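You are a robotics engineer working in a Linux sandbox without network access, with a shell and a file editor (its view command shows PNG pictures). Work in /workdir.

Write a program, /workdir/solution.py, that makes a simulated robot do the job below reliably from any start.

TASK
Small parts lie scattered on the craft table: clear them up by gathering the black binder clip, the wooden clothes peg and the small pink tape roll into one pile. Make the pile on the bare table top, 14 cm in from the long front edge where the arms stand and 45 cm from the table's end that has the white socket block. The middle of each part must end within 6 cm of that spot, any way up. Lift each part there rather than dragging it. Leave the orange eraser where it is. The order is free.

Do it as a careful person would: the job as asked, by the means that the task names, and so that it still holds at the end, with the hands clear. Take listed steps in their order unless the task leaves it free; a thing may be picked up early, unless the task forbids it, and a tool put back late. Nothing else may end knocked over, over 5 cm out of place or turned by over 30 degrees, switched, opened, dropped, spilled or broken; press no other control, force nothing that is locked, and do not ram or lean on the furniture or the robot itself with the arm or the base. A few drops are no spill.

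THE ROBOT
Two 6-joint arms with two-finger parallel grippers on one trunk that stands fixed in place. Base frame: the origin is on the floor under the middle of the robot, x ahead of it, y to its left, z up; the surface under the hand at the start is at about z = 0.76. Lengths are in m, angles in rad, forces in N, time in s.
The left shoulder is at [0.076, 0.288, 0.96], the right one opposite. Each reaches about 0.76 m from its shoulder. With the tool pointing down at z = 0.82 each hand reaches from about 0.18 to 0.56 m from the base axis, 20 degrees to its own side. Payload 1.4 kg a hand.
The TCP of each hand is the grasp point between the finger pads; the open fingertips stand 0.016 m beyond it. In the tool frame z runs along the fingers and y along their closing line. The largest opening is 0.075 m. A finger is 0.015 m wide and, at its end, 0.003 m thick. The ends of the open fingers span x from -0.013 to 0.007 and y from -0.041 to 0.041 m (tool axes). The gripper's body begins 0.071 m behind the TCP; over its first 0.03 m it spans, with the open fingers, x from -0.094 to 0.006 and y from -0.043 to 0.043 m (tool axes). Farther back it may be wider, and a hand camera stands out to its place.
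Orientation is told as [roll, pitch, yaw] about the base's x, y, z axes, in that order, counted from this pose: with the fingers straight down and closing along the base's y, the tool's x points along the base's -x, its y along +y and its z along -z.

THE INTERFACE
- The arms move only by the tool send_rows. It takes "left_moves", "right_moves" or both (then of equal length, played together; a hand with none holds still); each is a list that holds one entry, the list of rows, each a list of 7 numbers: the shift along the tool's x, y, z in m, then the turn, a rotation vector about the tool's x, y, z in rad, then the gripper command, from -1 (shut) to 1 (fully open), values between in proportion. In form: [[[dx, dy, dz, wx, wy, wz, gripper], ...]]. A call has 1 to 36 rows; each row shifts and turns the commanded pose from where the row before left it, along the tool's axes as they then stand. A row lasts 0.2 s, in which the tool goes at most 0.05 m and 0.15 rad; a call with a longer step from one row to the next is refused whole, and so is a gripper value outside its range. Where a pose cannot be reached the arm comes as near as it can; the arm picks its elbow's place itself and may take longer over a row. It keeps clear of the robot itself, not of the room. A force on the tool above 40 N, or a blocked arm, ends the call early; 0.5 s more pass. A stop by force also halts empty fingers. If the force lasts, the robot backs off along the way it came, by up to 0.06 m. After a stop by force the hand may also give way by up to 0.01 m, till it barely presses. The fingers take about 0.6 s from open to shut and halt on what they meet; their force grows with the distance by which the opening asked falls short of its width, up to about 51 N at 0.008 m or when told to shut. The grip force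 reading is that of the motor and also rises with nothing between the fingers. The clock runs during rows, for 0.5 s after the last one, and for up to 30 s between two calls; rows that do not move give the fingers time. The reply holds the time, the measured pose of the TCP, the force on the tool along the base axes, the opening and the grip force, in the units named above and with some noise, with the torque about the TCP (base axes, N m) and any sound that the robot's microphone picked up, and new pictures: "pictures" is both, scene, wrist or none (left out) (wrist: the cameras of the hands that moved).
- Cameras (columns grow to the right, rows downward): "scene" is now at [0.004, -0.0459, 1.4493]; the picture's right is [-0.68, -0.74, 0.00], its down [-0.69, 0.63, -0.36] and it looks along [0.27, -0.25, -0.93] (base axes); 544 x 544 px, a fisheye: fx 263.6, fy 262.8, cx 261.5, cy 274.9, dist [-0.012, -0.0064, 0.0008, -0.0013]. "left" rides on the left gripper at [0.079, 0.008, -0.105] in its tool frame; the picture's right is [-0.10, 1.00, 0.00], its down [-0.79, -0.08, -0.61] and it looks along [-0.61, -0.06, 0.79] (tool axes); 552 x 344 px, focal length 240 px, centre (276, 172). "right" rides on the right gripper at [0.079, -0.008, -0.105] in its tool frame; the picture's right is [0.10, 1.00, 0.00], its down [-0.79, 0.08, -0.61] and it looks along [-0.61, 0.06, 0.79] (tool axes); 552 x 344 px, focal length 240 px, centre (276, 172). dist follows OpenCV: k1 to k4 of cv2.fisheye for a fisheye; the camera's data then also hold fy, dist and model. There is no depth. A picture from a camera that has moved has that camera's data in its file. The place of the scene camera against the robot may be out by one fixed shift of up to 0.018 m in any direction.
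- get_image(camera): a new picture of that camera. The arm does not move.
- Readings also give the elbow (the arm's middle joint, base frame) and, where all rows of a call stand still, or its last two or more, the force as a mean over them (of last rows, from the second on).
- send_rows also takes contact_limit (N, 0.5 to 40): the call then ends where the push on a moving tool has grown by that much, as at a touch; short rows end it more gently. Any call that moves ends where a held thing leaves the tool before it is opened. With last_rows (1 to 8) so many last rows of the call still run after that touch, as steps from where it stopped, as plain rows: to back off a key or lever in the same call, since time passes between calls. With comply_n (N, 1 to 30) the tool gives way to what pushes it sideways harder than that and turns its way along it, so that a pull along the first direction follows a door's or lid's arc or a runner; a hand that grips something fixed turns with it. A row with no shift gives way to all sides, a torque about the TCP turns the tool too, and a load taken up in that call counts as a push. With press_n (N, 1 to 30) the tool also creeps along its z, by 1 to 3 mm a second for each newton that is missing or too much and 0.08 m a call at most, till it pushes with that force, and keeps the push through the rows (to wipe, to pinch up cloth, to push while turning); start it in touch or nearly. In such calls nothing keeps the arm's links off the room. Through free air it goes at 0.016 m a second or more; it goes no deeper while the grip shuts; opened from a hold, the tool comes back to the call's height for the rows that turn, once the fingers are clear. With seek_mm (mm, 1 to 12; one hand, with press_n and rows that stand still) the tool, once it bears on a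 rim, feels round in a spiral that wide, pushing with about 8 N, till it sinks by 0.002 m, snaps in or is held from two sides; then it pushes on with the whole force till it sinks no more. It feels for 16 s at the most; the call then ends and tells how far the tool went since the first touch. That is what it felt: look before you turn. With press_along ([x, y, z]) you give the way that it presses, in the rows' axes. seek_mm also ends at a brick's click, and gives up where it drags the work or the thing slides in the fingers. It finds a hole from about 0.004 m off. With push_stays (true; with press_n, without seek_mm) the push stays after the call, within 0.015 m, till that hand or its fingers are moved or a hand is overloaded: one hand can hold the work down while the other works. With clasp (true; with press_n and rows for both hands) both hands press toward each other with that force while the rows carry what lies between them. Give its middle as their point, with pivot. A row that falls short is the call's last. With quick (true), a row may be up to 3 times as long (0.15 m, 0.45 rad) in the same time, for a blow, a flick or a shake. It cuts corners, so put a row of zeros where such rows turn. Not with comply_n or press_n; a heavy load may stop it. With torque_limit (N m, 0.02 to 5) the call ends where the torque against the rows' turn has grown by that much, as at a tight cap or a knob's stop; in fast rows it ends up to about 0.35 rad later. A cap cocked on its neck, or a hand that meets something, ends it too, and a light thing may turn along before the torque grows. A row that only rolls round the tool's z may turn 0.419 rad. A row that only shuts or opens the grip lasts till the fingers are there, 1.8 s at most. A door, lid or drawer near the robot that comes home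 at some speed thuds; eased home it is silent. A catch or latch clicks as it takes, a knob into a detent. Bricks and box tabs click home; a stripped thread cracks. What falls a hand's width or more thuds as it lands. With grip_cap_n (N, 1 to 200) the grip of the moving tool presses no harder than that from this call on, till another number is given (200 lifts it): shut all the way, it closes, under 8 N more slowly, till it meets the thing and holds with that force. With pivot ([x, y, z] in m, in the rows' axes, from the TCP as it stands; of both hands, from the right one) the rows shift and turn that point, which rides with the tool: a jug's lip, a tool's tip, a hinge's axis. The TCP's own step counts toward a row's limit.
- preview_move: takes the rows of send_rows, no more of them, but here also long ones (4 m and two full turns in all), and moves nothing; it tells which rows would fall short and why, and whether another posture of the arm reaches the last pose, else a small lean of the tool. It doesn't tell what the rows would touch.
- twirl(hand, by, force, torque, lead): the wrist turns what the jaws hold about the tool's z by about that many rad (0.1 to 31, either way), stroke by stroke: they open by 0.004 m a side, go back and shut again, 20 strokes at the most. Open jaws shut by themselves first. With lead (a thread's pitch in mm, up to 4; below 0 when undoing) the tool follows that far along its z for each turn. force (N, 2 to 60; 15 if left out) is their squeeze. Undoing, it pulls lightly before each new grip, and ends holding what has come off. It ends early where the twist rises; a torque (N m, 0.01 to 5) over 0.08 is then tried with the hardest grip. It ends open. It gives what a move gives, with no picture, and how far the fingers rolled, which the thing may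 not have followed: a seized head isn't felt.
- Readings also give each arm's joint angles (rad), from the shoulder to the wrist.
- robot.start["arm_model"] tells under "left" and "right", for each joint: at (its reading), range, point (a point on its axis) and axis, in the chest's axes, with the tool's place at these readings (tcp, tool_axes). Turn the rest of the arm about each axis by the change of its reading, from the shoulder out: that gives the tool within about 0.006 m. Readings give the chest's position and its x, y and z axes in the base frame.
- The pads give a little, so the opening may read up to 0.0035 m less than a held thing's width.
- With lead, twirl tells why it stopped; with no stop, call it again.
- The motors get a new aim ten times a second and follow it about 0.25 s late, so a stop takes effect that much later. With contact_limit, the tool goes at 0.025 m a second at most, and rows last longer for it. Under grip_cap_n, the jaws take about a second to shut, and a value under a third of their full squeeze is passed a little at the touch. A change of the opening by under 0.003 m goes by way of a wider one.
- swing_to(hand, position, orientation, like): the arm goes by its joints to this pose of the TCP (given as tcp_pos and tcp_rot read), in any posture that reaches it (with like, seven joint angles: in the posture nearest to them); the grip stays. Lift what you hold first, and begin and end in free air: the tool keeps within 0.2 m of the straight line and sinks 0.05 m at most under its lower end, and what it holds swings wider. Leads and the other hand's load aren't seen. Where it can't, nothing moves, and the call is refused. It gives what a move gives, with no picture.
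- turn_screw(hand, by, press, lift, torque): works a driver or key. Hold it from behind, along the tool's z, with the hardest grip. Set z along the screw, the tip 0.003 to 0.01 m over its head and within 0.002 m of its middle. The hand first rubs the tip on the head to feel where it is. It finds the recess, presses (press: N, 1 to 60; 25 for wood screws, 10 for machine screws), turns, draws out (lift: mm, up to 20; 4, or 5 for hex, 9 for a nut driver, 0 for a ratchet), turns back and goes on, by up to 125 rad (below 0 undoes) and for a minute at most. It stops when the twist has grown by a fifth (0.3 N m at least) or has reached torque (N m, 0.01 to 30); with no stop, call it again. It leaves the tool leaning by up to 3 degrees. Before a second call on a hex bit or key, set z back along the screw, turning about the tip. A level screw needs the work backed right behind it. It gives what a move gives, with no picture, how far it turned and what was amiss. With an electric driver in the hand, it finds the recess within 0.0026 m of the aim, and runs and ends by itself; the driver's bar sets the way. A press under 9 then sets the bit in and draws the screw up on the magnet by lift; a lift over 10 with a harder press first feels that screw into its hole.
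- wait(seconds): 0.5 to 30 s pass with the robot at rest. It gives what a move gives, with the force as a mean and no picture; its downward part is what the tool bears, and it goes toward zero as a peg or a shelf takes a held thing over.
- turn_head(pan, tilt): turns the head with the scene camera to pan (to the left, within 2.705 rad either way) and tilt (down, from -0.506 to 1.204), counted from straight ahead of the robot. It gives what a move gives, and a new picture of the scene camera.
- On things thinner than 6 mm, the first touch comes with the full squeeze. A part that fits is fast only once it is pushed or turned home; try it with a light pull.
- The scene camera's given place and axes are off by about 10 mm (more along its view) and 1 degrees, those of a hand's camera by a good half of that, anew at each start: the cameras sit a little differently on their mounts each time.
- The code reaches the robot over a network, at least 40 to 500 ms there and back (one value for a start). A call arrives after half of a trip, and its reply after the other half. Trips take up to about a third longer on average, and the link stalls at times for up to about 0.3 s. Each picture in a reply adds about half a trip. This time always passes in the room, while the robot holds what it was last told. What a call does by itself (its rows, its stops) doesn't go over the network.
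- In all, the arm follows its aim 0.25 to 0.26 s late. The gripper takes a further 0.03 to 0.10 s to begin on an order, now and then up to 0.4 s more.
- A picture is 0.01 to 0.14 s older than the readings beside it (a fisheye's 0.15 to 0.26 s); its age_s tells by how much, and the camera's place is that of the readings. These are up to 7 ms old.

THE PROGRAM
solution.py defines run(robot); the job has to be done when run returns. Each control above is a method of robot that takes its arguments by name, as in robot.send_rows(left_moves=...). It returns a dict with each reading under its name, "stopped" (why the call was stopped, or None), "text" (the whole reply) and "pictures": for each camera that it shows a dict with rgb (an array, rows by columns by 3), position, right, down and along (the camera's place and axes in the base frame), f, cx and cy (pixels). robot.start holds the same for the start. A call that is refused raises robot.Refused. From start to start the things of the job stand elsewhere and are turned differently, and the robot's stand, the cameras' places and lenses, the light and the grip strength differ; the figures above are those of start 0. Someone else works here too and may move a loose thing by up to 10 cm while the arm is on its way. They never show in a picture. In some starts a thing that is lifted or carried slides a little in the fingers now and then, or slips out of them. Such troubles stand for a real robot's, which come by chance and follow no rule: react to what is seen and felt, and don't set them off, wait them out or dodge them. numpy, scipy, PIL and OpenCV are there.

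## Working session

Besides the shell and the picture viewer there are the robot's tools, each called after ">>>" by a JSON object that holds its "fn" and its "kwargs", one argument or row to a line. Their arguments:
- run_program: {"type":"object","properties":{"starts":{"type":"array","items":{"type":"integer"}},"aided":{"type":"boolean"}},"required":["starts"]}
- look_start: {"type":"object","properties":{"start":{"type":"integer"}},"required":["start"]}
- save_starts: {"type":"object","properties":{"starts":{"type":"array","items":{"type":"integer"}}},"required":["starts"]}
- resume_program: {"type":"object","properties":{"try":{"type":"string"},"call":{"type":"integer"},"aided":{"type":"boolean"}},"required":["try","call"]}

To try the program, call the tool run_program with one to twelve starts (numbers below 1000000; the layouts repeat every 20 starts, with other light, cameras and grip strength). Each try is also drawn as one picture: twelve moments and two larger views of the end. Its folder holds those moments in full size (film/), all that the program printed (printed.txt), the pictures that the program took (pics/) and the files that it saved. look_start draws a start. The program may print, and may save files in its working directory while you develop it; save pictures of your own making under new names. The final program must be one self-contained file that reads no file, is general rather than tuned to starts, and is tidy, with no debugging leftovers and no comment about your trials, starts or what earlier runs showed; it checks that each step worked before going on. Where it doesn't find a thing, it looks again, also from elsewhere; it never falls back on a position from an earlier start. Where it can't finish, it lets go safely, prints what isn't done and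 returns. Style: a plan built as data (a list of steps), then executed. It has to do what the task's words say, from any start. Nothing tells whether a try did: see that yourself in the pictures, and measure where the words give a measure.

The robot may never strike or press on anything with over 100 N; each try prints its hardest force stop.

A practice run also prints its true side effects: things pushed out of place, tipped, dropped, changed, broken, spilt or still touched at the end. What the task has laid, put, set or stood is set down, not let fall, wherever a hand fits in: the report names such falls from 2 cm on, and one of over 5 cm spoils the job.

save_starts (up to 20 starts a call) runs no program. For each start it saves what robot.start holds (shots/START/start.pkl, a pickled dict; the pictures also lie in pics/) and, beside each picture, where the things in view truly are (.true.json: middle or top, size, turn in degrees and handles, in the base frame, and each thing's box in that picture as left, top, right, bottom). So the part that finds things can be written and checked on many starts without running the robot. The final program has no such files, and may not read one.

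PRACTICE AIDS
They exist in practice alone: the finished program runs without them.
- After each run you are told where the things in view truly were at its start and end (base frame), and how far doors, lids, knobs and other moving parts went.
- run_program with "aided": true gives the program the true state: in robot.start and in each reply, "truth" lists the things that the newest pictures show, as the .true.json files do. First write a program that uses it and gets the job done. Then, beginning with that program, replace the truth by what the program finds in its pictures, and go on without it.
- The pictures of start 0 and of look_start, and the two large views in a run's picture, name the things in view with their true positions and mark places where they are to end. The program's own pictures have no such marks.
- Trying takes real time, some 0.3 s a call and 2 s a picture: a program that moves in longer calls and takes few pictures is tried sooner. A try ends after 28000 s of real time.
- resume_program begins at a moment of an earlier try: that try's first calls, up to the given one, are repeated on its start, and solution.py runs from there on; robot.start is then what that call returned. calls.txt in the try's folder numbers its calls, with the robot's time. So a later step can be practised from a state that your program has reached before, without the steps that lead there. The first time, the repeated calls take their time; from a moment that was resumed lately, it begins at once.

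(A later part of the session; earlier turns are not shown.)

View /workdir/pics/right0.png

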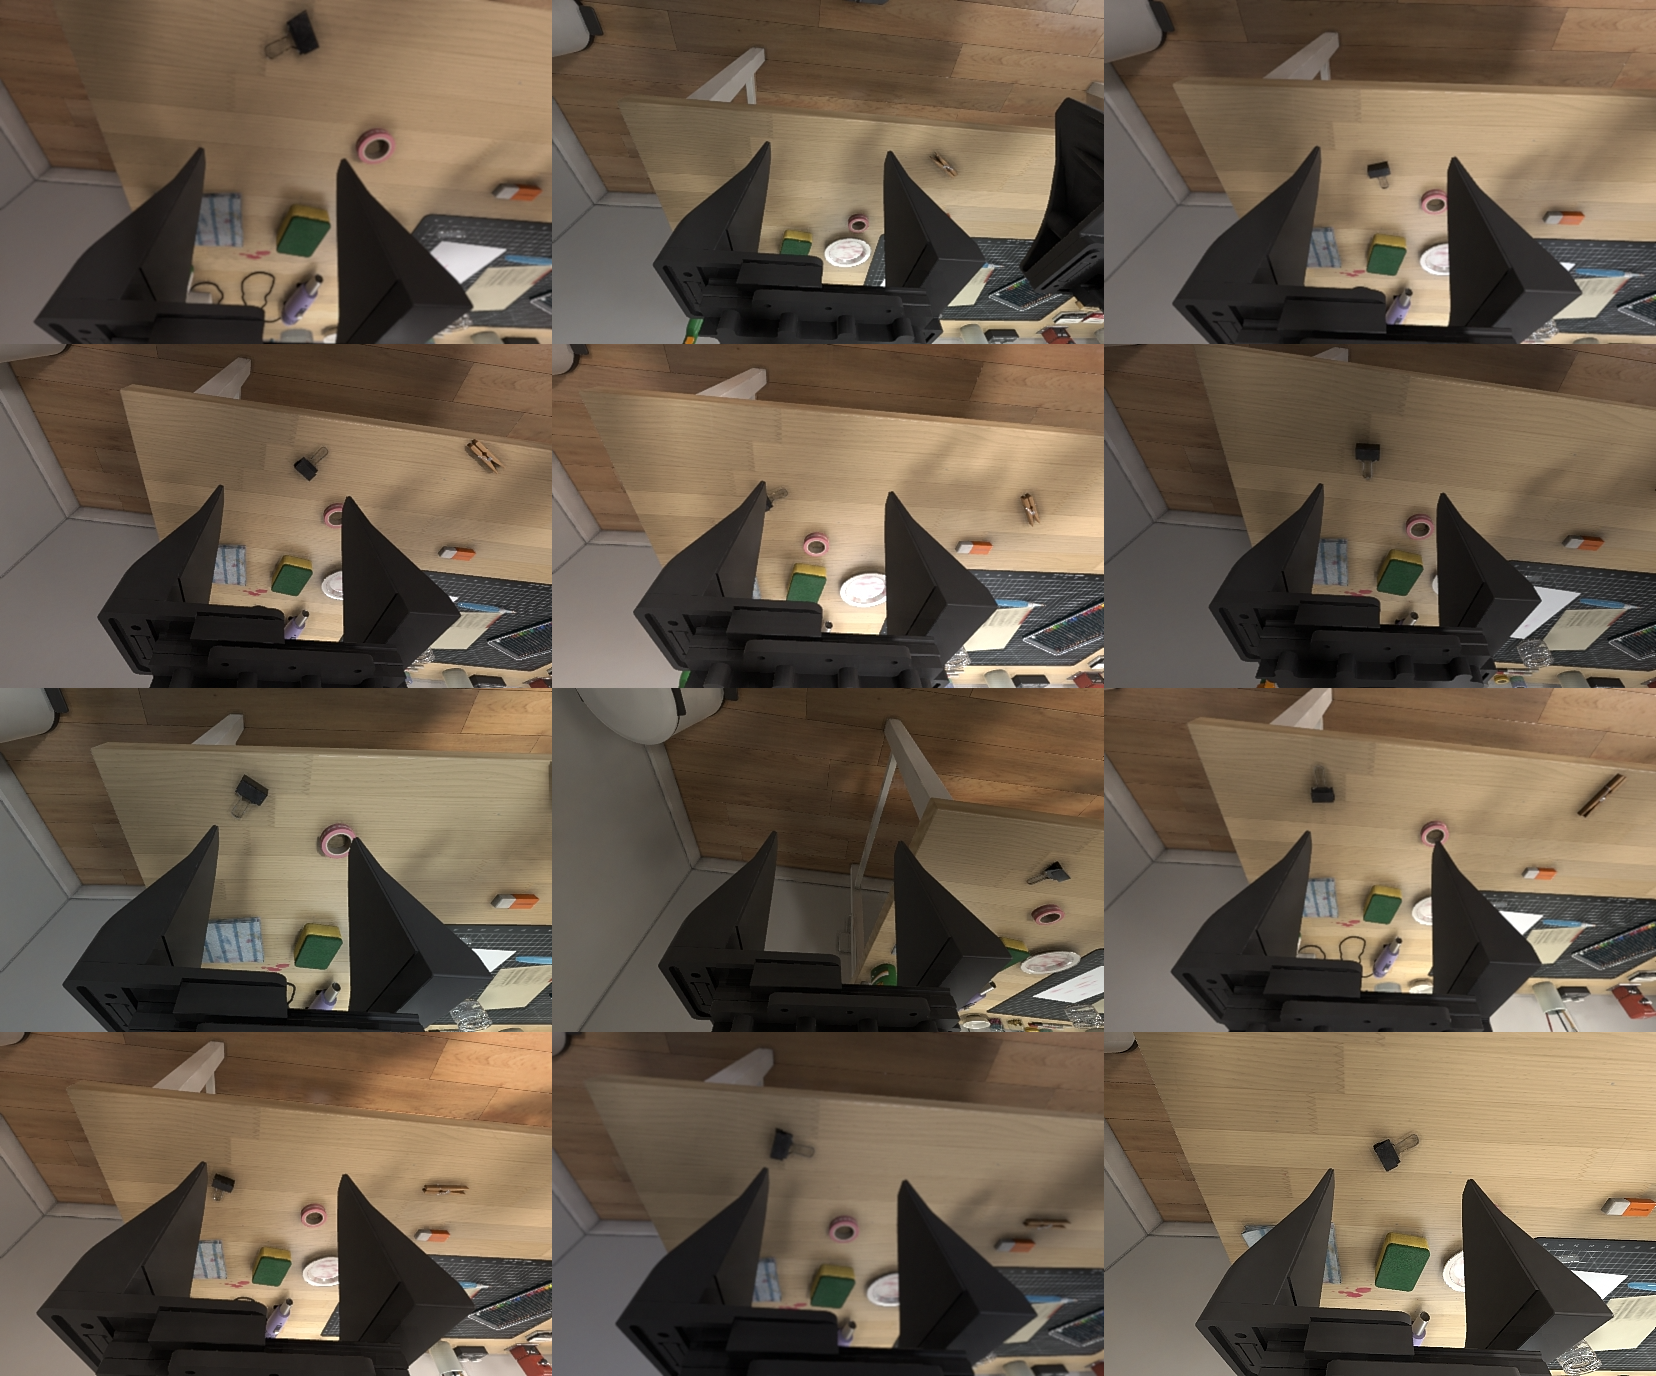

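View /workdir/pics/left0.png

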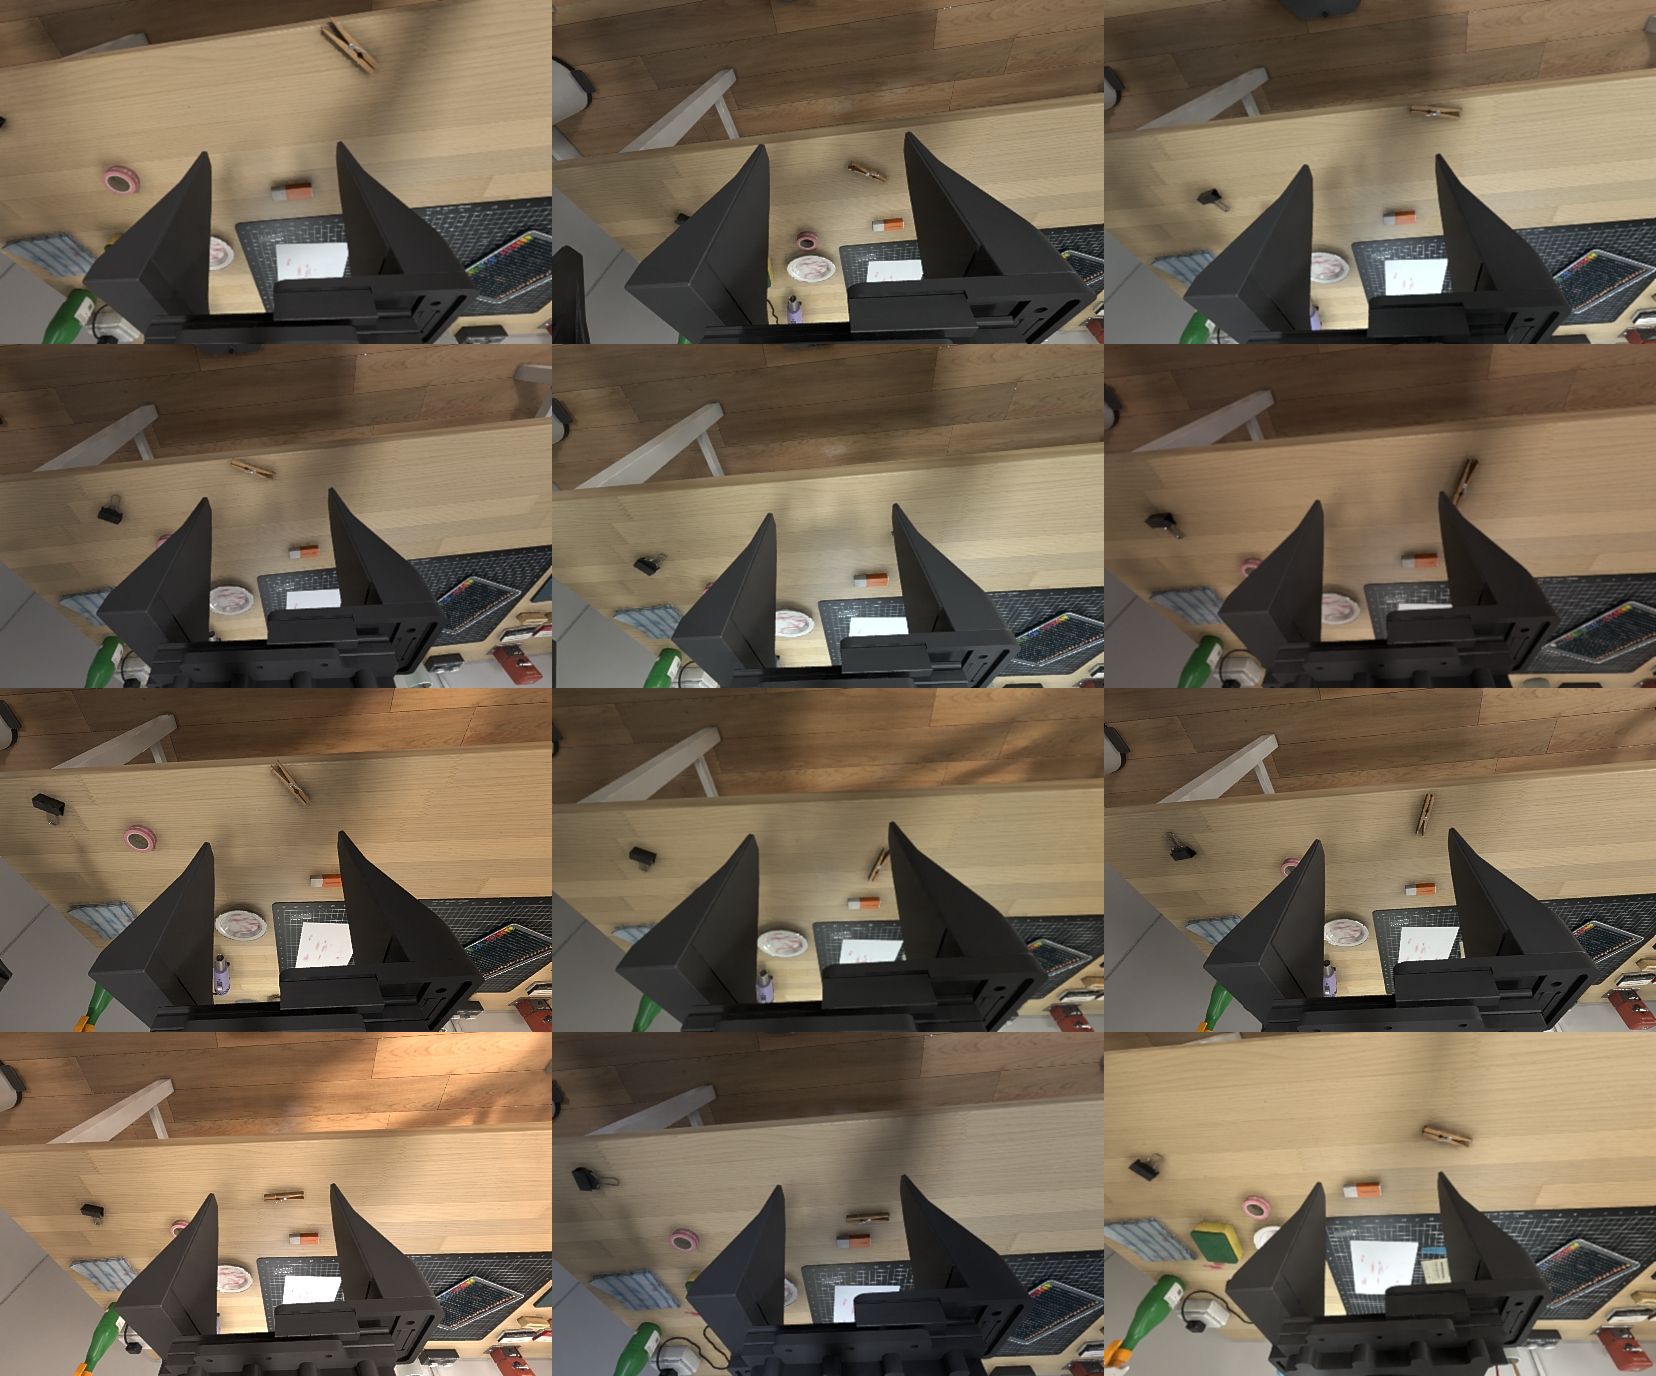

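>>> {"fn": "look_start", "kwargs": {
  "start": 1
}}

```text
time: 0.0
left_tcp_pos: [0.2671, 0.0618, 0.988]
left_tcp_rot: [0.003, -0.009, -0.002]
left_wrist_force: [0.6, 0.0, -0.1]
left_ft_torque: [0.02, 0.01, 0.02]
left_grip_width: 0.075
left_finger_force: 0.1
left_joint angles: [0.763, 0.281, 0.0, 1.47, 1.386, 1.578, 0.761]
left_elbow: [0.1267, 0.2354, 1.2138]
right_tcp_pos: [0.3047, -0.1351, 1.0116]
right_tcp_rot: [0.009, -0.002, 0.0]
right_wrist_force: [-0.1, -0.1, -0.5]
right_ft_torque: [-0.01, 0.01, 0.05]
right_grip_width: 0.0749
right_finger_force: 0.2
right_joint angles: [0.515, 0.236, 0.0, 1.435, 1.466, 1.564, 0.515]
right_elbow: [0.1286, -0.2593, 1.2187]
chest position: [0.0002, 0.0001, 0.96]
chest axes: [[1.0, -0.0002, 0.0], [0.0002, 1.0, 0.0], [0.0, 0.0, 1.0]]
head pan, tilt: [0.192, 0.955]
pictures: runs/002_start1/pics/000_scene.png, runs/002_start1/pics/000_right.png, runs/002_start1/pics/000_left.png
```

View /workdir/runs/002_start1/pics/000_right.png

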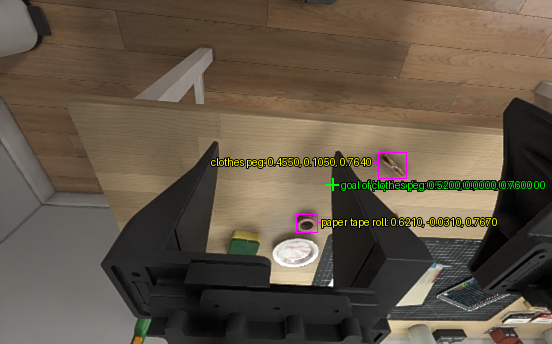

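```bash
cd /workdir; ls runs; mkdir -p dev; cat > dev/lib.py <<'E'
import pickle,json,numpy as np,cv2
def load(i):
    s=pickle.load(open(f'/workdir/shots/{i}/start.pkl','rb'))
    th={}
    for c in ['scene','left','right']:
        for t in json.load(open(f'/workdir/shots/{i}/pics/000_{c}.true.json'))['things']:
            th[t['name']]=t
    return s,th
def project(p,P):
    d=np.asarray(P)-p['position']
    x=d@p['right'];y=d@p['down'];z=d@p['along']
    if p.get('model')=='fisheye':
        r=np.hypot(x,y);t=np.arctan2(r,z);k=p['dist']
        td=t*(1+k[0]*t**2+k[1]*t**4+k[2]*t**6+k[3]*t**8)
        return np.stack([p['cx']+p['f']*td*x/r,p['cy']+p['fy']*td*y/r],-1)
    z=np.where(z>1e-3,z,np.nan)
    return np.stack([p['cx']+p['f']*x/z,p['cy']+p['f']*y/z],-1)
def top(p,x0=0.15,x1=0.8,y0=-0.65,y1=0.55,res=0.002,z=0.76):
    xs=np.arange(x1,x0,-res);ys=np.arange(y1,y0,-res)
    X,Y=np.meshgrid(xs,ys,indexing='ij')
    uv=np.nan_to_num(project(p,np.stack([X,Y,np.full_like(X,z)],-1)),nan=-10).astype(np.float32)
    return cv2.remap(p['rgb'],uv[...,0],uv[...,1],cv2.INTER_LINEAR),lambda x,y:(int(round((y1-y)/res)),int(round((x1-x)/res)))
E
python3 -c "
import sys; sys.path.insert(0,'dev')
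from lib import *
rows=[]
for i in [1,3,4,9]:
    s,th=load(i)
    print([ (s['pictures'][c]['f'],s['pictures'][c]['cx'],s['pictures'][c]['cy']) for c in ['scene','left','right']])
    e=np.array(th['front table edge']['top'][:2]); g=e+[0.005,-0.4]
    r=[]
    for c in ['scene','left','right']:
        im,f=top(s['pictures'][c])
        cv2.line(im,f(g[0]-.14,1),f(g[0]-.14,-1),(0,255,0),1)
        cv2.line(im,f(0,g[1]-.45),f(1,g[1]-.45),(0,255,0),1)
        for n in ['binder clip','paper tape roll','clothes peg','eraser']:
            cv2.drawMarker(im,f(*th[n]['centre'][:2]),(0,0,255),0,8)
        r.append(im)
    rows.append(np.hstack(r))
cv2.imwrite('pics/top.png',np.vstack(rows)[...,::-1])
"
```

```text
002_start1
[(263.6, 261.5, 274.9), (240.0, 276.0, 172.0), (240.0, 276.0, 172.0)]
[(263.6, 261.5, 274.9), (240.0, 276.0, 172.0), (240.0, 276.0, 172.0)]
[(263.6, 261.5, 274.9), (240.0, 276.0, 172.0), (240.0, 276.0, 172.0)]
[(263.6, 261.5, 274.9), (240.0, 276.0, 172.0), (240.0, 276.0, 172.0)]
```

View /workdir/pics/top.png

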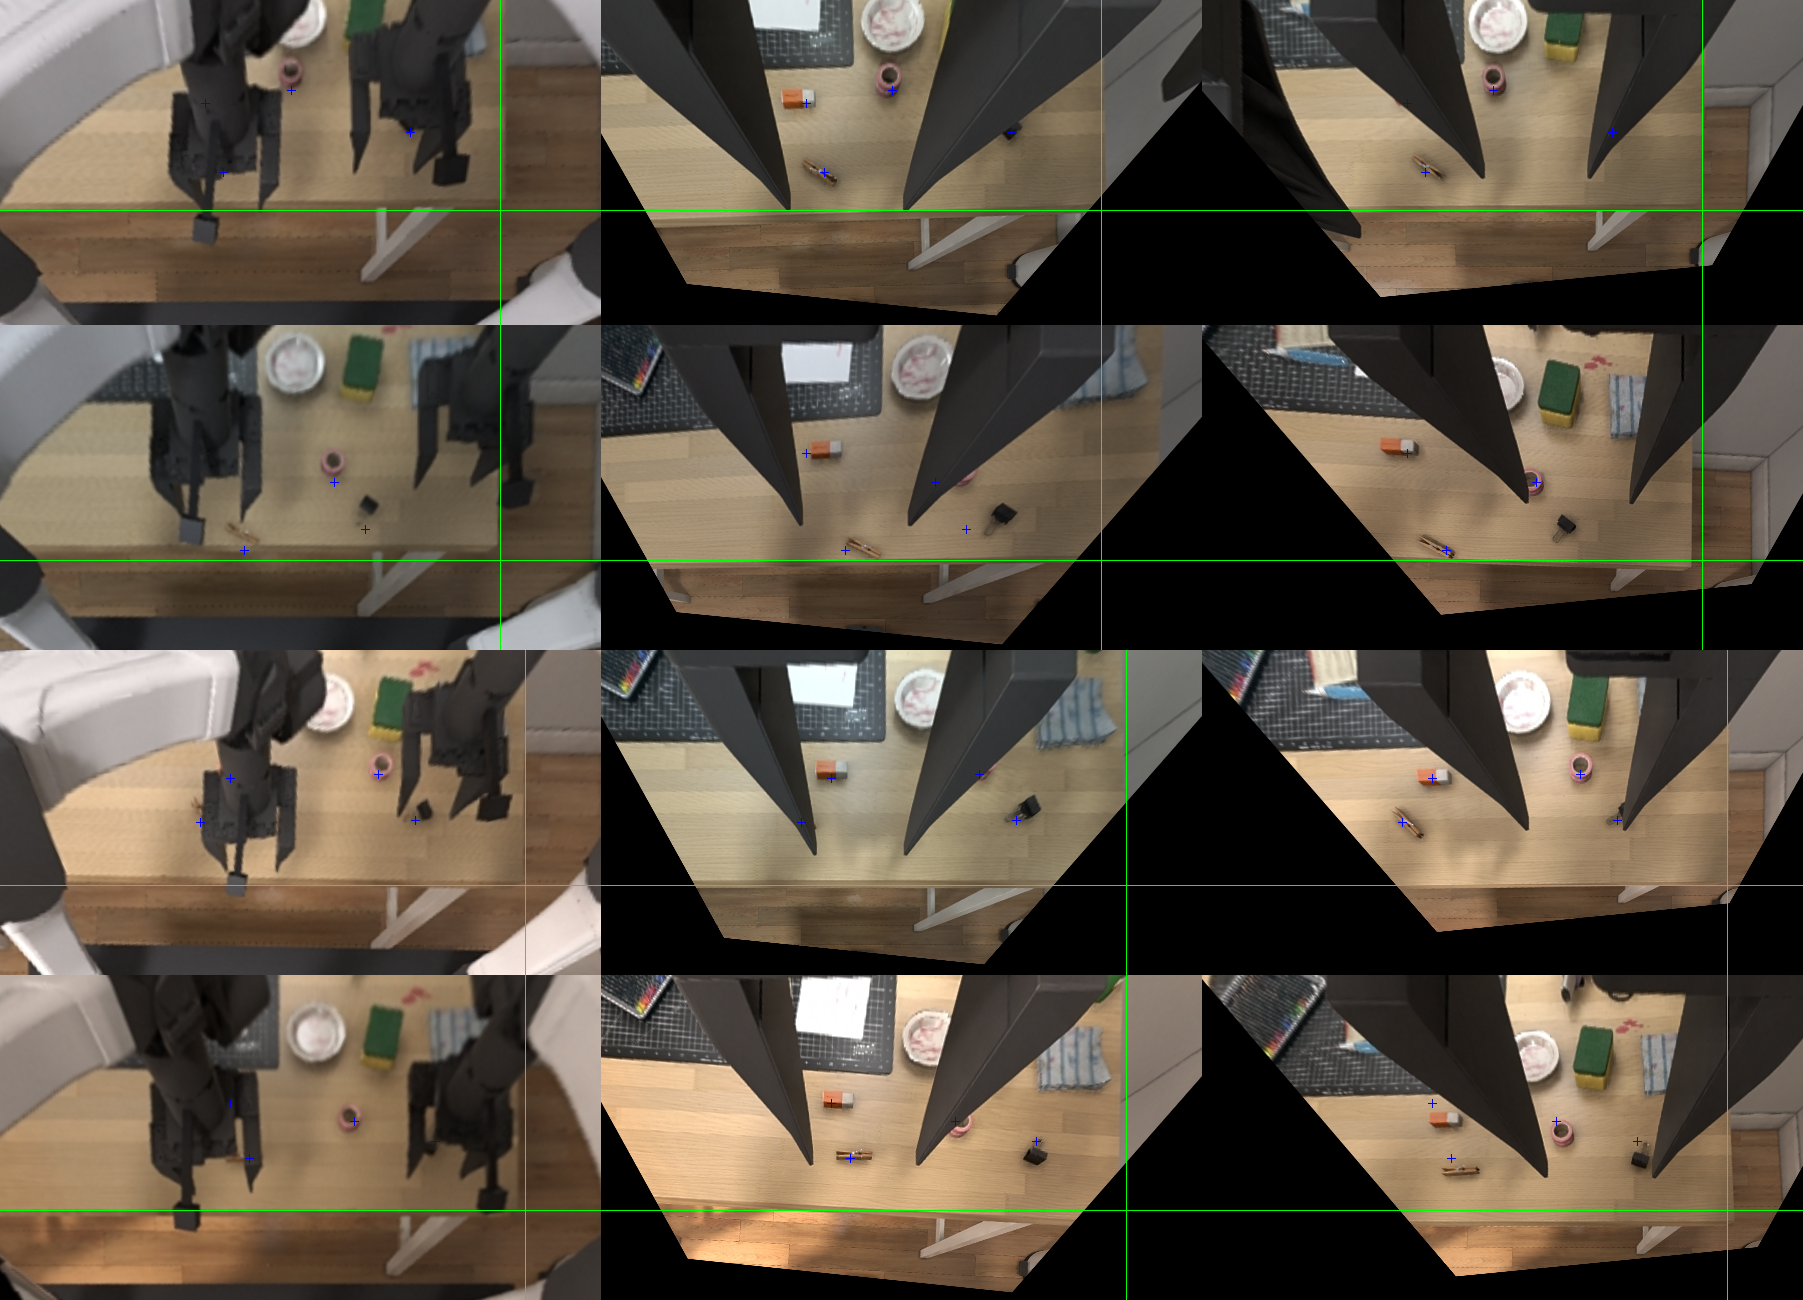

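```bash
cd /workdir; cat > dev/kin.py <<'E'
import numpy as np
from scipy.spatial.transform import Rotation as Rot
from scipy.optimize import least_squares
DOWN=np.diag([-1.,1.,-1.])
def rot(v): return Rot.from_rotvec(v).as_matrix()
class Kin:
    def __init__(s,start,side):
        m=start['arm_model'][side]
        s.at=np.array(m['at']);s.rng=np.array(m['range']);s.pt=np.array(m['point']);s.ax=np.array(m['axis'])
        s.tcp=np.array(m['tcp']);s.R=np.array(m['tool_axes']).T
        s.c=np.array(start['chest position']);s.C=np.array(start['chest axes']).T
        s.free=[0,1,3,4,5,6]
    def fk(s,q):
        R=np.eye(3);t=np.zeros(3)
        for i in s.free:
            Ri=rot(s.ax[i]/np.linalg.norm(s.ax[i])*(q[i]-s.at[i]))
            t=t+R@(s.pt[i]-Ri@s.pt[i]);R=R@Ri
        return s.c+s.C@(R@s.tcp+t),s.C@R@s.R
    def ik(s,p,R,q0=None):
        q=(s.at if q0 is None else q0).copy()
        def f(x):
            q[s.free]=x;pp,RR=s.fk(q)
            return np.r_[pp-p,0.2*Rot.from_matrix(RR@R.T).as_rotvec()]
        r=least_squares(f,q[s.free],bounds=(s.rng[s.free,0],s.rng[s.free,1]))
        q[s.free]=r.x
        return q,np.linalg.norm(r.fun)
E
python3 -c "
import sys; sys.path.insert(0,'dev')
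from lib import *; from kin import *
np.set_printoptions(precision=3,suppress=True)
s,th=load(1)
k=Kin(s,'right')
print(k.fk(np.array(s['right_joint angles'])),s['right_tcp_pos'],s['right_tcp_rot'])
print(k.R, Rot.from_euler('xyz',s['right_tcp_rot']).as_matrix()@DOWN)
s0,_=load(7); print(k.fk(np.array(s0['right_joint angles']))[0],s0['right_tcp_pos'])
for P in [(0.621,-0.031),(0.52,0.05),(0.55,0.05),(0.47,0),(0.42,-.05),(0.333,-0.28)]:
  az=np.arctan2(P[1]+.3,P[0]-.06)
  for dy in [0,45,90]:
    o=[]
    for t in [0,10,20,25,30,35,40,45]:
        R=rot([0,0,az+np.radians(dy)])@rot([0,-np.radians(t),0])@DOWN
        q,e=k.ik(np.array([*P,0.776]),R)
        o.append(f'{t}:{e*1000:.0f}/{q[3]:.2f}')
    print(P,dy,o,q)
"
```

```text
(array([ 0.305, -0.135,  1.012]), array([[-1.   ,  0.   ,  0.001],
       [ 0.   ,  1.   ,  0.008],
       [-0.001,  0.008, -1.   ]])) [0.3047, -0.1351, 1.0116] [0.009, -0.002, 0.0]
[[-1.    -0.001  0.001]
 [-0.001  1.     0.008]
 [-0.001  0.008 -1.   ]] [[-1.    -0.     0.002]
 [ 0.     1.     0.009]
 [-0.002  0.009 -1.   ]]
[ 0.323 -0.527  0.956] [0.3229, -0.5268, 0.956]
(0.621, -0.031) 0 ['0:84/0.24', '10:57/0.24', '20:30/0.24', '25:17/0.24', '30:4/0.24', '35:0/0.72', '40:0/0.97', '45:0/1.15'] [ 0.447  1.089  0.     1.153  0.115  1.571 -0.   ]
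(0.621, -0.031) 45 ['0:76/0.24', '10:57/0.24', '20:38/0.24', '25:28/0.24', '30:19/0.24', '35:10/0.24', '40:2/0.24', '45:0/0.65'] [ 0.339  1.318  0.     0.647  0.617  0.987 -0.722]
(0.621, -0.031) 90 ['0:57/0.24', '10:56/0.24', '20:56/0.24', '25:57/0.24', '30:57/0.24', '35:58/0.24', '40:59/0.24', '45:61/0.24'] [ 0.318  1.507  0.     0.24   1.184  0.798 -1.554]
(0.52, 0.05) 0 ['0:56/0.24', '10:29/0.24', '20:2/0.24', '25:0/0.76', '30:0/1.01', '35:0/1.20', '40:0/1.36', '45:0/1.49'] [ 0.651  0.923  0.     1.486 -0.053  1.571  0.   ]
(0.52, 0.05) 45 ['0:49/0.24', '10:29/0.24', '20:10/0.24', '25:1/0.24', '30:0/0.69', '35:0/0.89', '40:0/1.04', '45:0/1.16'] [ 0.533  1.06   0.     1.164  0.363  0.982 -0.731]
(0.52, 0.05) 90 ['0:29/0.24', '10:28/0.24', '20:29/0.24', '25:29/0.24', '30:30/0.24', '35:32/0.24', '40:34/0.24', '45:35/0.24'] [ 0.508  1.498  0.     0.24   1.347  0.797 -1.655]
(0.55, 0.05) 0 ['0:72/0.24', '10:45/0.24', '20:18/0.24', '25:4/0.24', '30:0/0.71', '35:0/0.98', '40:0/1.16', '45:0/1.32'] [0.62  1.008 0.    1.315 0.033 1.571 0.   ]
(0.55, 0.05) 45 ['0:64/0.24', '10:44/0.24', '20:25/0.24', '25:16/0.24', '30:7/0.24', '35:0/0.47', '40:0/0.76', '45:0/0.93'] [ 0.508  1.178  0.     0.929  0.477  0.985 -0.726]
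(0.55, 0.05) 90 ['0:44/0.24', '10:44/0.24', '20:44/0.24', '25:44/0.24', '30:45/0.24', '35:46/0.24', '40:48/0.24', '45:49/0.24'] [ 0.486  1.502  0.     0.24   1.258  0.797 -1.599]
(0.47, 0) 0 ['0:12/0.24', '10:0/0.84', '20:0/1.26', '25:0/1.42', '30:0/1.56', '35:0/1.68', '40:0/1.79', '45:0/1.90'] [ 0.632  0.719  0.     1.895 -0.258  1.571  0.   ]
(0.47, 0) 45 ['0:4/0.24', '10:0/0.85', '20:0/1.16', '25:0/1.28', '30:0/1.39', '35:0/1.48', '40:0/1.57', '45:0/1.65'] [ 0.496  0.815  0.     1.648  0.135  0.973 -0.75 ]
(0.47, 0) 90 ['0:0/0.84', '10:0/0.86', '20:0/0.85', '25:0/0.82', '30:0/0.79', '35:0/0.74', '40:0/0.68', '45:0/0.58'] [ 0.463  1.331  0.     0.579  1.397  0.799 -1.807]
(0.42, -0.05) 0 ['0:0/1.13', '10:0/1.45', '20:0/1.72', '25:0/1.84', '30:0/1.95', '35:0/2.05', '40:0/2.15', '45:0/2.24'] [ 0.607  0.546  0.     2.237 -0.427  1.571  0.   ]
(0.42, -0.05) 45 ['0:0/1.23', '10:0/1.46', '20:0/1.65', '25:0/1.73', '30:0/1.81', '35:0/1.88', '40:0/1.95', '45:0/2.02'] [ 0.446  0.622  0.     2.017 -0.027  0.96  -0.776]
(0.42, -0.05) 90 ['0:0/1.45', '10:0/1.47', '20:0/1.46', '25:0/1.44', '30:0/1.42', '35:0/1.40', '40:0/1.37', '45:0/1.32'] [ 0.412  0.958  0.     1.325  1.05   0.804 -1.843]
(0.333, -0.28) 0 ['0:0/2.13', '10:0/2.32', '20:0/2.50', '25:0/2.59', '30:0/2.68', '35:0/2.77', '40:0/2.85', '45:0/2.93'] [ 0.073  0.176  0.     2.931 -0.751  1.57  -0.   ]
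(0.333, -0.28) 45 ['0:0/2.18', '10:0/2.32', '20:0/2.45', '25:0/2.51', '30:0/2.56', '35:0/2.61', '40:0/2.66', '45:0/2.71'] [-0.207  0.219  0.     2.705 -0.233  0.903 -0.907]
(0.333, -0.28) 90 ['0:0/2.31', '10:0/2.32', '20:0/2.31', '25:0/2.30', '30:0/2.28', '35:0/2.26', '40:0/2.23', '45:0/2.19'] [-0.233  0.508  0.     2.187  0.739  0.831 -1.991]
```

```bash
cd /workdir; cat > solution.py <<'E'
import numpy as np, pickle
from scipy.spatial.transform import Rotation as Rot
np.set_printoptions(precision=4,suppress=True,linewidth=200)
DOWN=np.diag([-1.,1.,-1.])
def rot(v): return Rot.from_rotvec(v).as_matrix()
def ori(yaw,tilt): return rot([0,0,yaw])@rot([0,-tilt,0])@DOWN
LOG=[]
class Arm:
    def __init__(s,robot,side):
        s.r=robot;s.side=side;s.take(robot.start);s.cp,s.cR=s.p.copy(),s.R.copy();s.g=1
    def take(s,o):
        s.o=o;s.p=np.array(o[s.side+'_tcp_pos']);s.R=Rot.from_euler('xyz',o[s.side+'_tcp_rot']).as_matrix()@DOWN
    def go(s,p,R=None,g=None,step=0.03,hold=0,tag='',**kw):
        R=s.cR if R is None else R
        g=s.g if g is None else g
        p=np.array(p,float)
        w=Rot.from_matrix(s.cR.T@R).as_rotvec()
        n=max(1,int(np.ceil(max(np.linalg.norm(p-s.cp)/step,np.linalg.norm(w)/0.12))))
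        rows=[];Rc=s.cR
        for i in range(n):
            rows.append([*map(float,Rc.T@(p-s.cp)/n),*map(float,w/n),g]);Rc=Rc@rot(w/n)
        rows+=[[0,0,0,0,0,0,g]]*hold
        o=s.r.send_rows(**{s.side+'_moves':[rows]},**kw)
        s.cp,s.cR,s.g=p,R,g;s.take(o);LOG.append((s.side,tag,p,R,o))
        print(tag,'t',o['time'],'cmd',p,'err',(s.p-p)*1000,'rerr',np.degrees(Rot.from_matrix(s.R@R.T).as_rotvec()).round(1),'F',o[s.side+'_wrist_force'],'w',o[s.side+'_grip_width'],o['stopped'])
        return o
def run(robot):
    th={t['name']:t for t in robot.start['truth']} if isinstance(robot.start['truth'],list) else robot.start['truth']
    print(robot.start['truth'])
    LOG.append(('', 'start',None,None,robot.start))
    a=Arm(robot,'right')
    for i in range(3): o=a.go(a.cp,tag='still')
    print(o['text'])
    P=np.array([0.38,-0.38,0.85])
    a.go(P,ori(0,0),pictures='wrist')
    for i in range(3): o=a.go(a.cp,tag='still')
    for z in [0.82,0.80,0.79,0.786,0.782,0.778,0.774,0.770,0.766,0.762,0.766,0.770,0.774,0.778,0.782,0.79,0.82]:
        o=a.go([0.38,-0.38,z],hold=2,tag='down',pictures='wrist' if z in(0.80,0.762) else 'none')
    print(o['text'])
    for d in [0.002]*6+[-0.002]*6: a.go(a.cp+[d,0,0],tag='x')
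    for d in [0.002]*6+[-0.002]*6: a.go(a.cp+[0,d,0],tag='y')
    o=a.go([0.38,-0.38,0.76],tag='contact',contact_limit=4,step=0.004)
    print(o['text'])
    a.cp=a.p.copy();a.cR=a.R.copy()
    a.go(a.cp,tag='still')
    a.go(a.cp+[0,0,0.05],tag='up')
    a.go([0.333,-0.282,0.83],ori(0,0),pictures='wrist',tag='clip')
    a.go([0.333,-0.282,0.81],ori(np.radians(34),0.3),pictures='wrist',tag='clip')
    a.go([0.439,-0.155,0.83],ori(0.3,0.3),pictures='wrist',tag='tape')
    a.go([0.439,-0.155,0.81],ori(0.3,0.6),pictures='both',tag='tape')
    a.go([0.35,-0.3,0.95],ori(0,-0.3),pictures='wrist',tag='survey')
    b=Arm(robot,'left')
    b.go([0.304,0.168,0.83],ori(np.radians(46),0.0),pictures='wrist',tag='peg')
    b.go([0.304,0.168,0.80],ori(np.radians(46),0.0),g=0,hold=3,pictures='wrist',tag='peg')
    b.go([0.304,0.168,0.9],ori(np.radians(0),0.0),g=-1,hold=3,pictures='wrist',tag='peg')
    pickle.dump(LOG,open('log.pkl','wb'))
E
```

```text
(no output)
```

>>> {"fn": "run_program", "kwargs": {
  "starts": [0],
  "aided": true
}}

```text
start 0: the program ran to its end; ended at 64 s after 59 calls; force stops 0; side effects: none; picture: runs/003_start0/film.png
truly, at the start (base frame, m): paper tape roll middle [0.439, -0.155, 0.767], turned -101.0 degrees; front table edge top [0.415, 0.35, 0.76], turned -90.0 degrees; binder clip middle [0.333, -0.282, 0.768], turned -146.0 degrees; clothes peg middle [0.304, 0.168, 0.764], turned 46.0 degrees; eraser middle [0.495, 0.09, 0.765], turned -90.0 degrees; sponge middle [0.61, -0.22, 0.776]; paint rag middle [0.615, -0.385, 0.762], its own corners [[0.545, -0.323, 0.76], [0.544, -0.33, 0.762], [0.548, -0.329, 0.764], [0.552, -0.325, 0.765]], 27% lying open; brush cap middle [0.6, 0.043, 0.768], turned 10.0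 degrees; mixing saucer middle [0.625, -0.09, 0.768], turned -90.0 degrees; water brush middle [0.662, 0.272, 0.769], turned -89.0 degrees; small spray bottle middle [0.77, -0.44, 0.872], turned -20.0 degrees
truly, at the end (base frame, m): paper tape roll middle [0.439, -0.155, 0.767], turned -101.0 degrees; front table edge top [0.415, 0.35, 0.76], turned -90.0 degrees; binder clip middle [0.316, -0.342, 0.768], turned -142.0 degrees; clothes peg middle [0.304, 0.168, 0.764], turned 46.0 degrees; eraser middle [0.495, 0.09, 0.765], turned -90.0 degrees; sponge middle [0.61, -0.22, 0.776]; paint rag middle [0.615, -0.385, 0.762], its own corners [[0.545, -0.323, 0.76], [0.544, -0.33, 0.762], [0.548, -0.329, 0.764], [0.552, -0.325, 0.765]], 27% lying open; water brush middle [0.662, 0.272, 0.769], turned -89.0 degrees; mixing saucer middle [0.625, -0.09, 0.768], turned -90.0 degrees
truly, parts that move: small spray bottle trigger turns from 0 (shut) to 20 (open) degrees: -0 at the start, -0 to -0 on the way, -0 at the end
 0.0749 None
y t 45.6 cmd [ 0.38 -0.38  0.82] err [-2.6  1.3 -2.6] rerr [ 0.1  0.7 -0.1] F [-0.9, 0.8, -1.8] w 0.0749 None
contact t 47.2 cmd [ 0.38 -0.38  0.76] err [ 0.5  1.  48.9] rerr [-0.1  0.1 -0.1] F [2.1, -0.3, -1.2] w 0.0749 stopped in row 5 (right hand): the force on the tool changed by as much as was asked; the commanded pose now lies on the row's line, as far along as the tool got
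time: 47.2
left_tcp_pos: [0.3223, 0.0827, 0.9338]
left_tcp_rot: [-0.011, 0.0, -0.003]
left_wrist_force: [0.6, 1.0, -0.3]
left_ft_torque: [-0.03, 0.01, 0.0]
left_grip_width: 0.0751
left_finger_force: 0.2
left_joint angles: [0.614, 0.403, 0.0, 1.522, 1.211, 1.564, 0.611]
left_elbow: [0.159, 0.2302, 1.2015]
right_tcp_pos: [0.3805, -0.379, 0.8089]
right_tcp_rot: [-0.002, 0.002, -0.002]
right_wrist_force: [2.1, -0.3, -1.2]
right_ft_torque: [0.03, -0.02, 0.0]
right_grip_width: 0.0749
right_finger_force: 0.1
right_joint angles: [-0.213, 0.559, 0.0, 1.815, 0.768, 1.573, -0.213]
right_elbow: [0.2142, -0.3357, 1.1832]
right joints allow a turn about the tool's z of: [2.269, -1.92]
chest position: [-0.0, -0.0, 0.96]
chest axes: [[1.0, 0.0, 0.0], [0.0, 1.0, 0.0], [0.0, 0.0, 1.0]]
head pan, tilt: [-0.744, 1.201]
stopped in row 5 (right hand): the force on the tool changed by as much as was asked; the commanded pose now lies on the row's line, as far along as the tool got
still t 48.0 cmd [ 0.3805 -0.379   0.8089] err [-1.3 -0.2  0.3] rerr [ 0.1  0.3 -0. ] F [3.0, -0.5, 0.0] w 0.0749 None
up t 49.0 cmd [ 0.3805 -0.379   0.8589] err [-2.9  1.  -3.3] rerr [0.2 0.7 0.1] F [-0.1, 0.1, -2.9] w 0.0749 None
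clip t 50.4 cmd [ 0.333 -0.282  0.83 ] err [-0.5 -2.   2.3] rerr [0.1 0.5 0.2] F [4.8, -0.3, -0.6] w 0.0749 None
clip t 52.3 cmd [ 0.333 -0.282  0.81 ] err [-1.9 -1.4  1.2] rerr [-0.1  0.5  0. ] F [5.4, 0.7, -0.6] w 0.0749 None
tape t 54.2 cmd [ 0.439 -0.155  0.83 ] err [-0.5 -2.1  5.5] rerr [ 0.5 -0.4  0.3] F [-3.1, -2.1, 0.0] w 0.0749 None
tape t 55.4 cmd [ 0.439 -0.155  0.81 ] err [-1.2 -1.2  0.4] rerr [0.2 0.8 0.1] F [4.5, 1.0, -1.2] w 0.0749 None
survey t 57.7 cmd [ 0.35 -0.3   0.95] err [-2.7  0.9  1.2] rerr [ 0.2 -1.  -0.1] F [1.2, 0.1, 0.5] w 0.0749 None
peg t 59.7 cmd [0.304 0.168 0.83 ] err [-1.5 -0.9 -0.8] rerr [ 0.2  0.2 -0.2] F [5.1, -1.4, -1.2] w 0.0751 None
peg t 61.1 cmd [0.304 0.168 0.8  ] err [ 0.8 -1.8  4.1] rerr [-0.3 -0.7 -0.1] F [0.2, 0.2, 1.4] w 0.038 None
peg t 63.8 cmd [0.304 0.168 0.9  ] err [-0.6 -0.2 -4. ] rerr [0.2 0.4 0.5] F [0.6, 0.8, -2.3] w 0.0001 None
```

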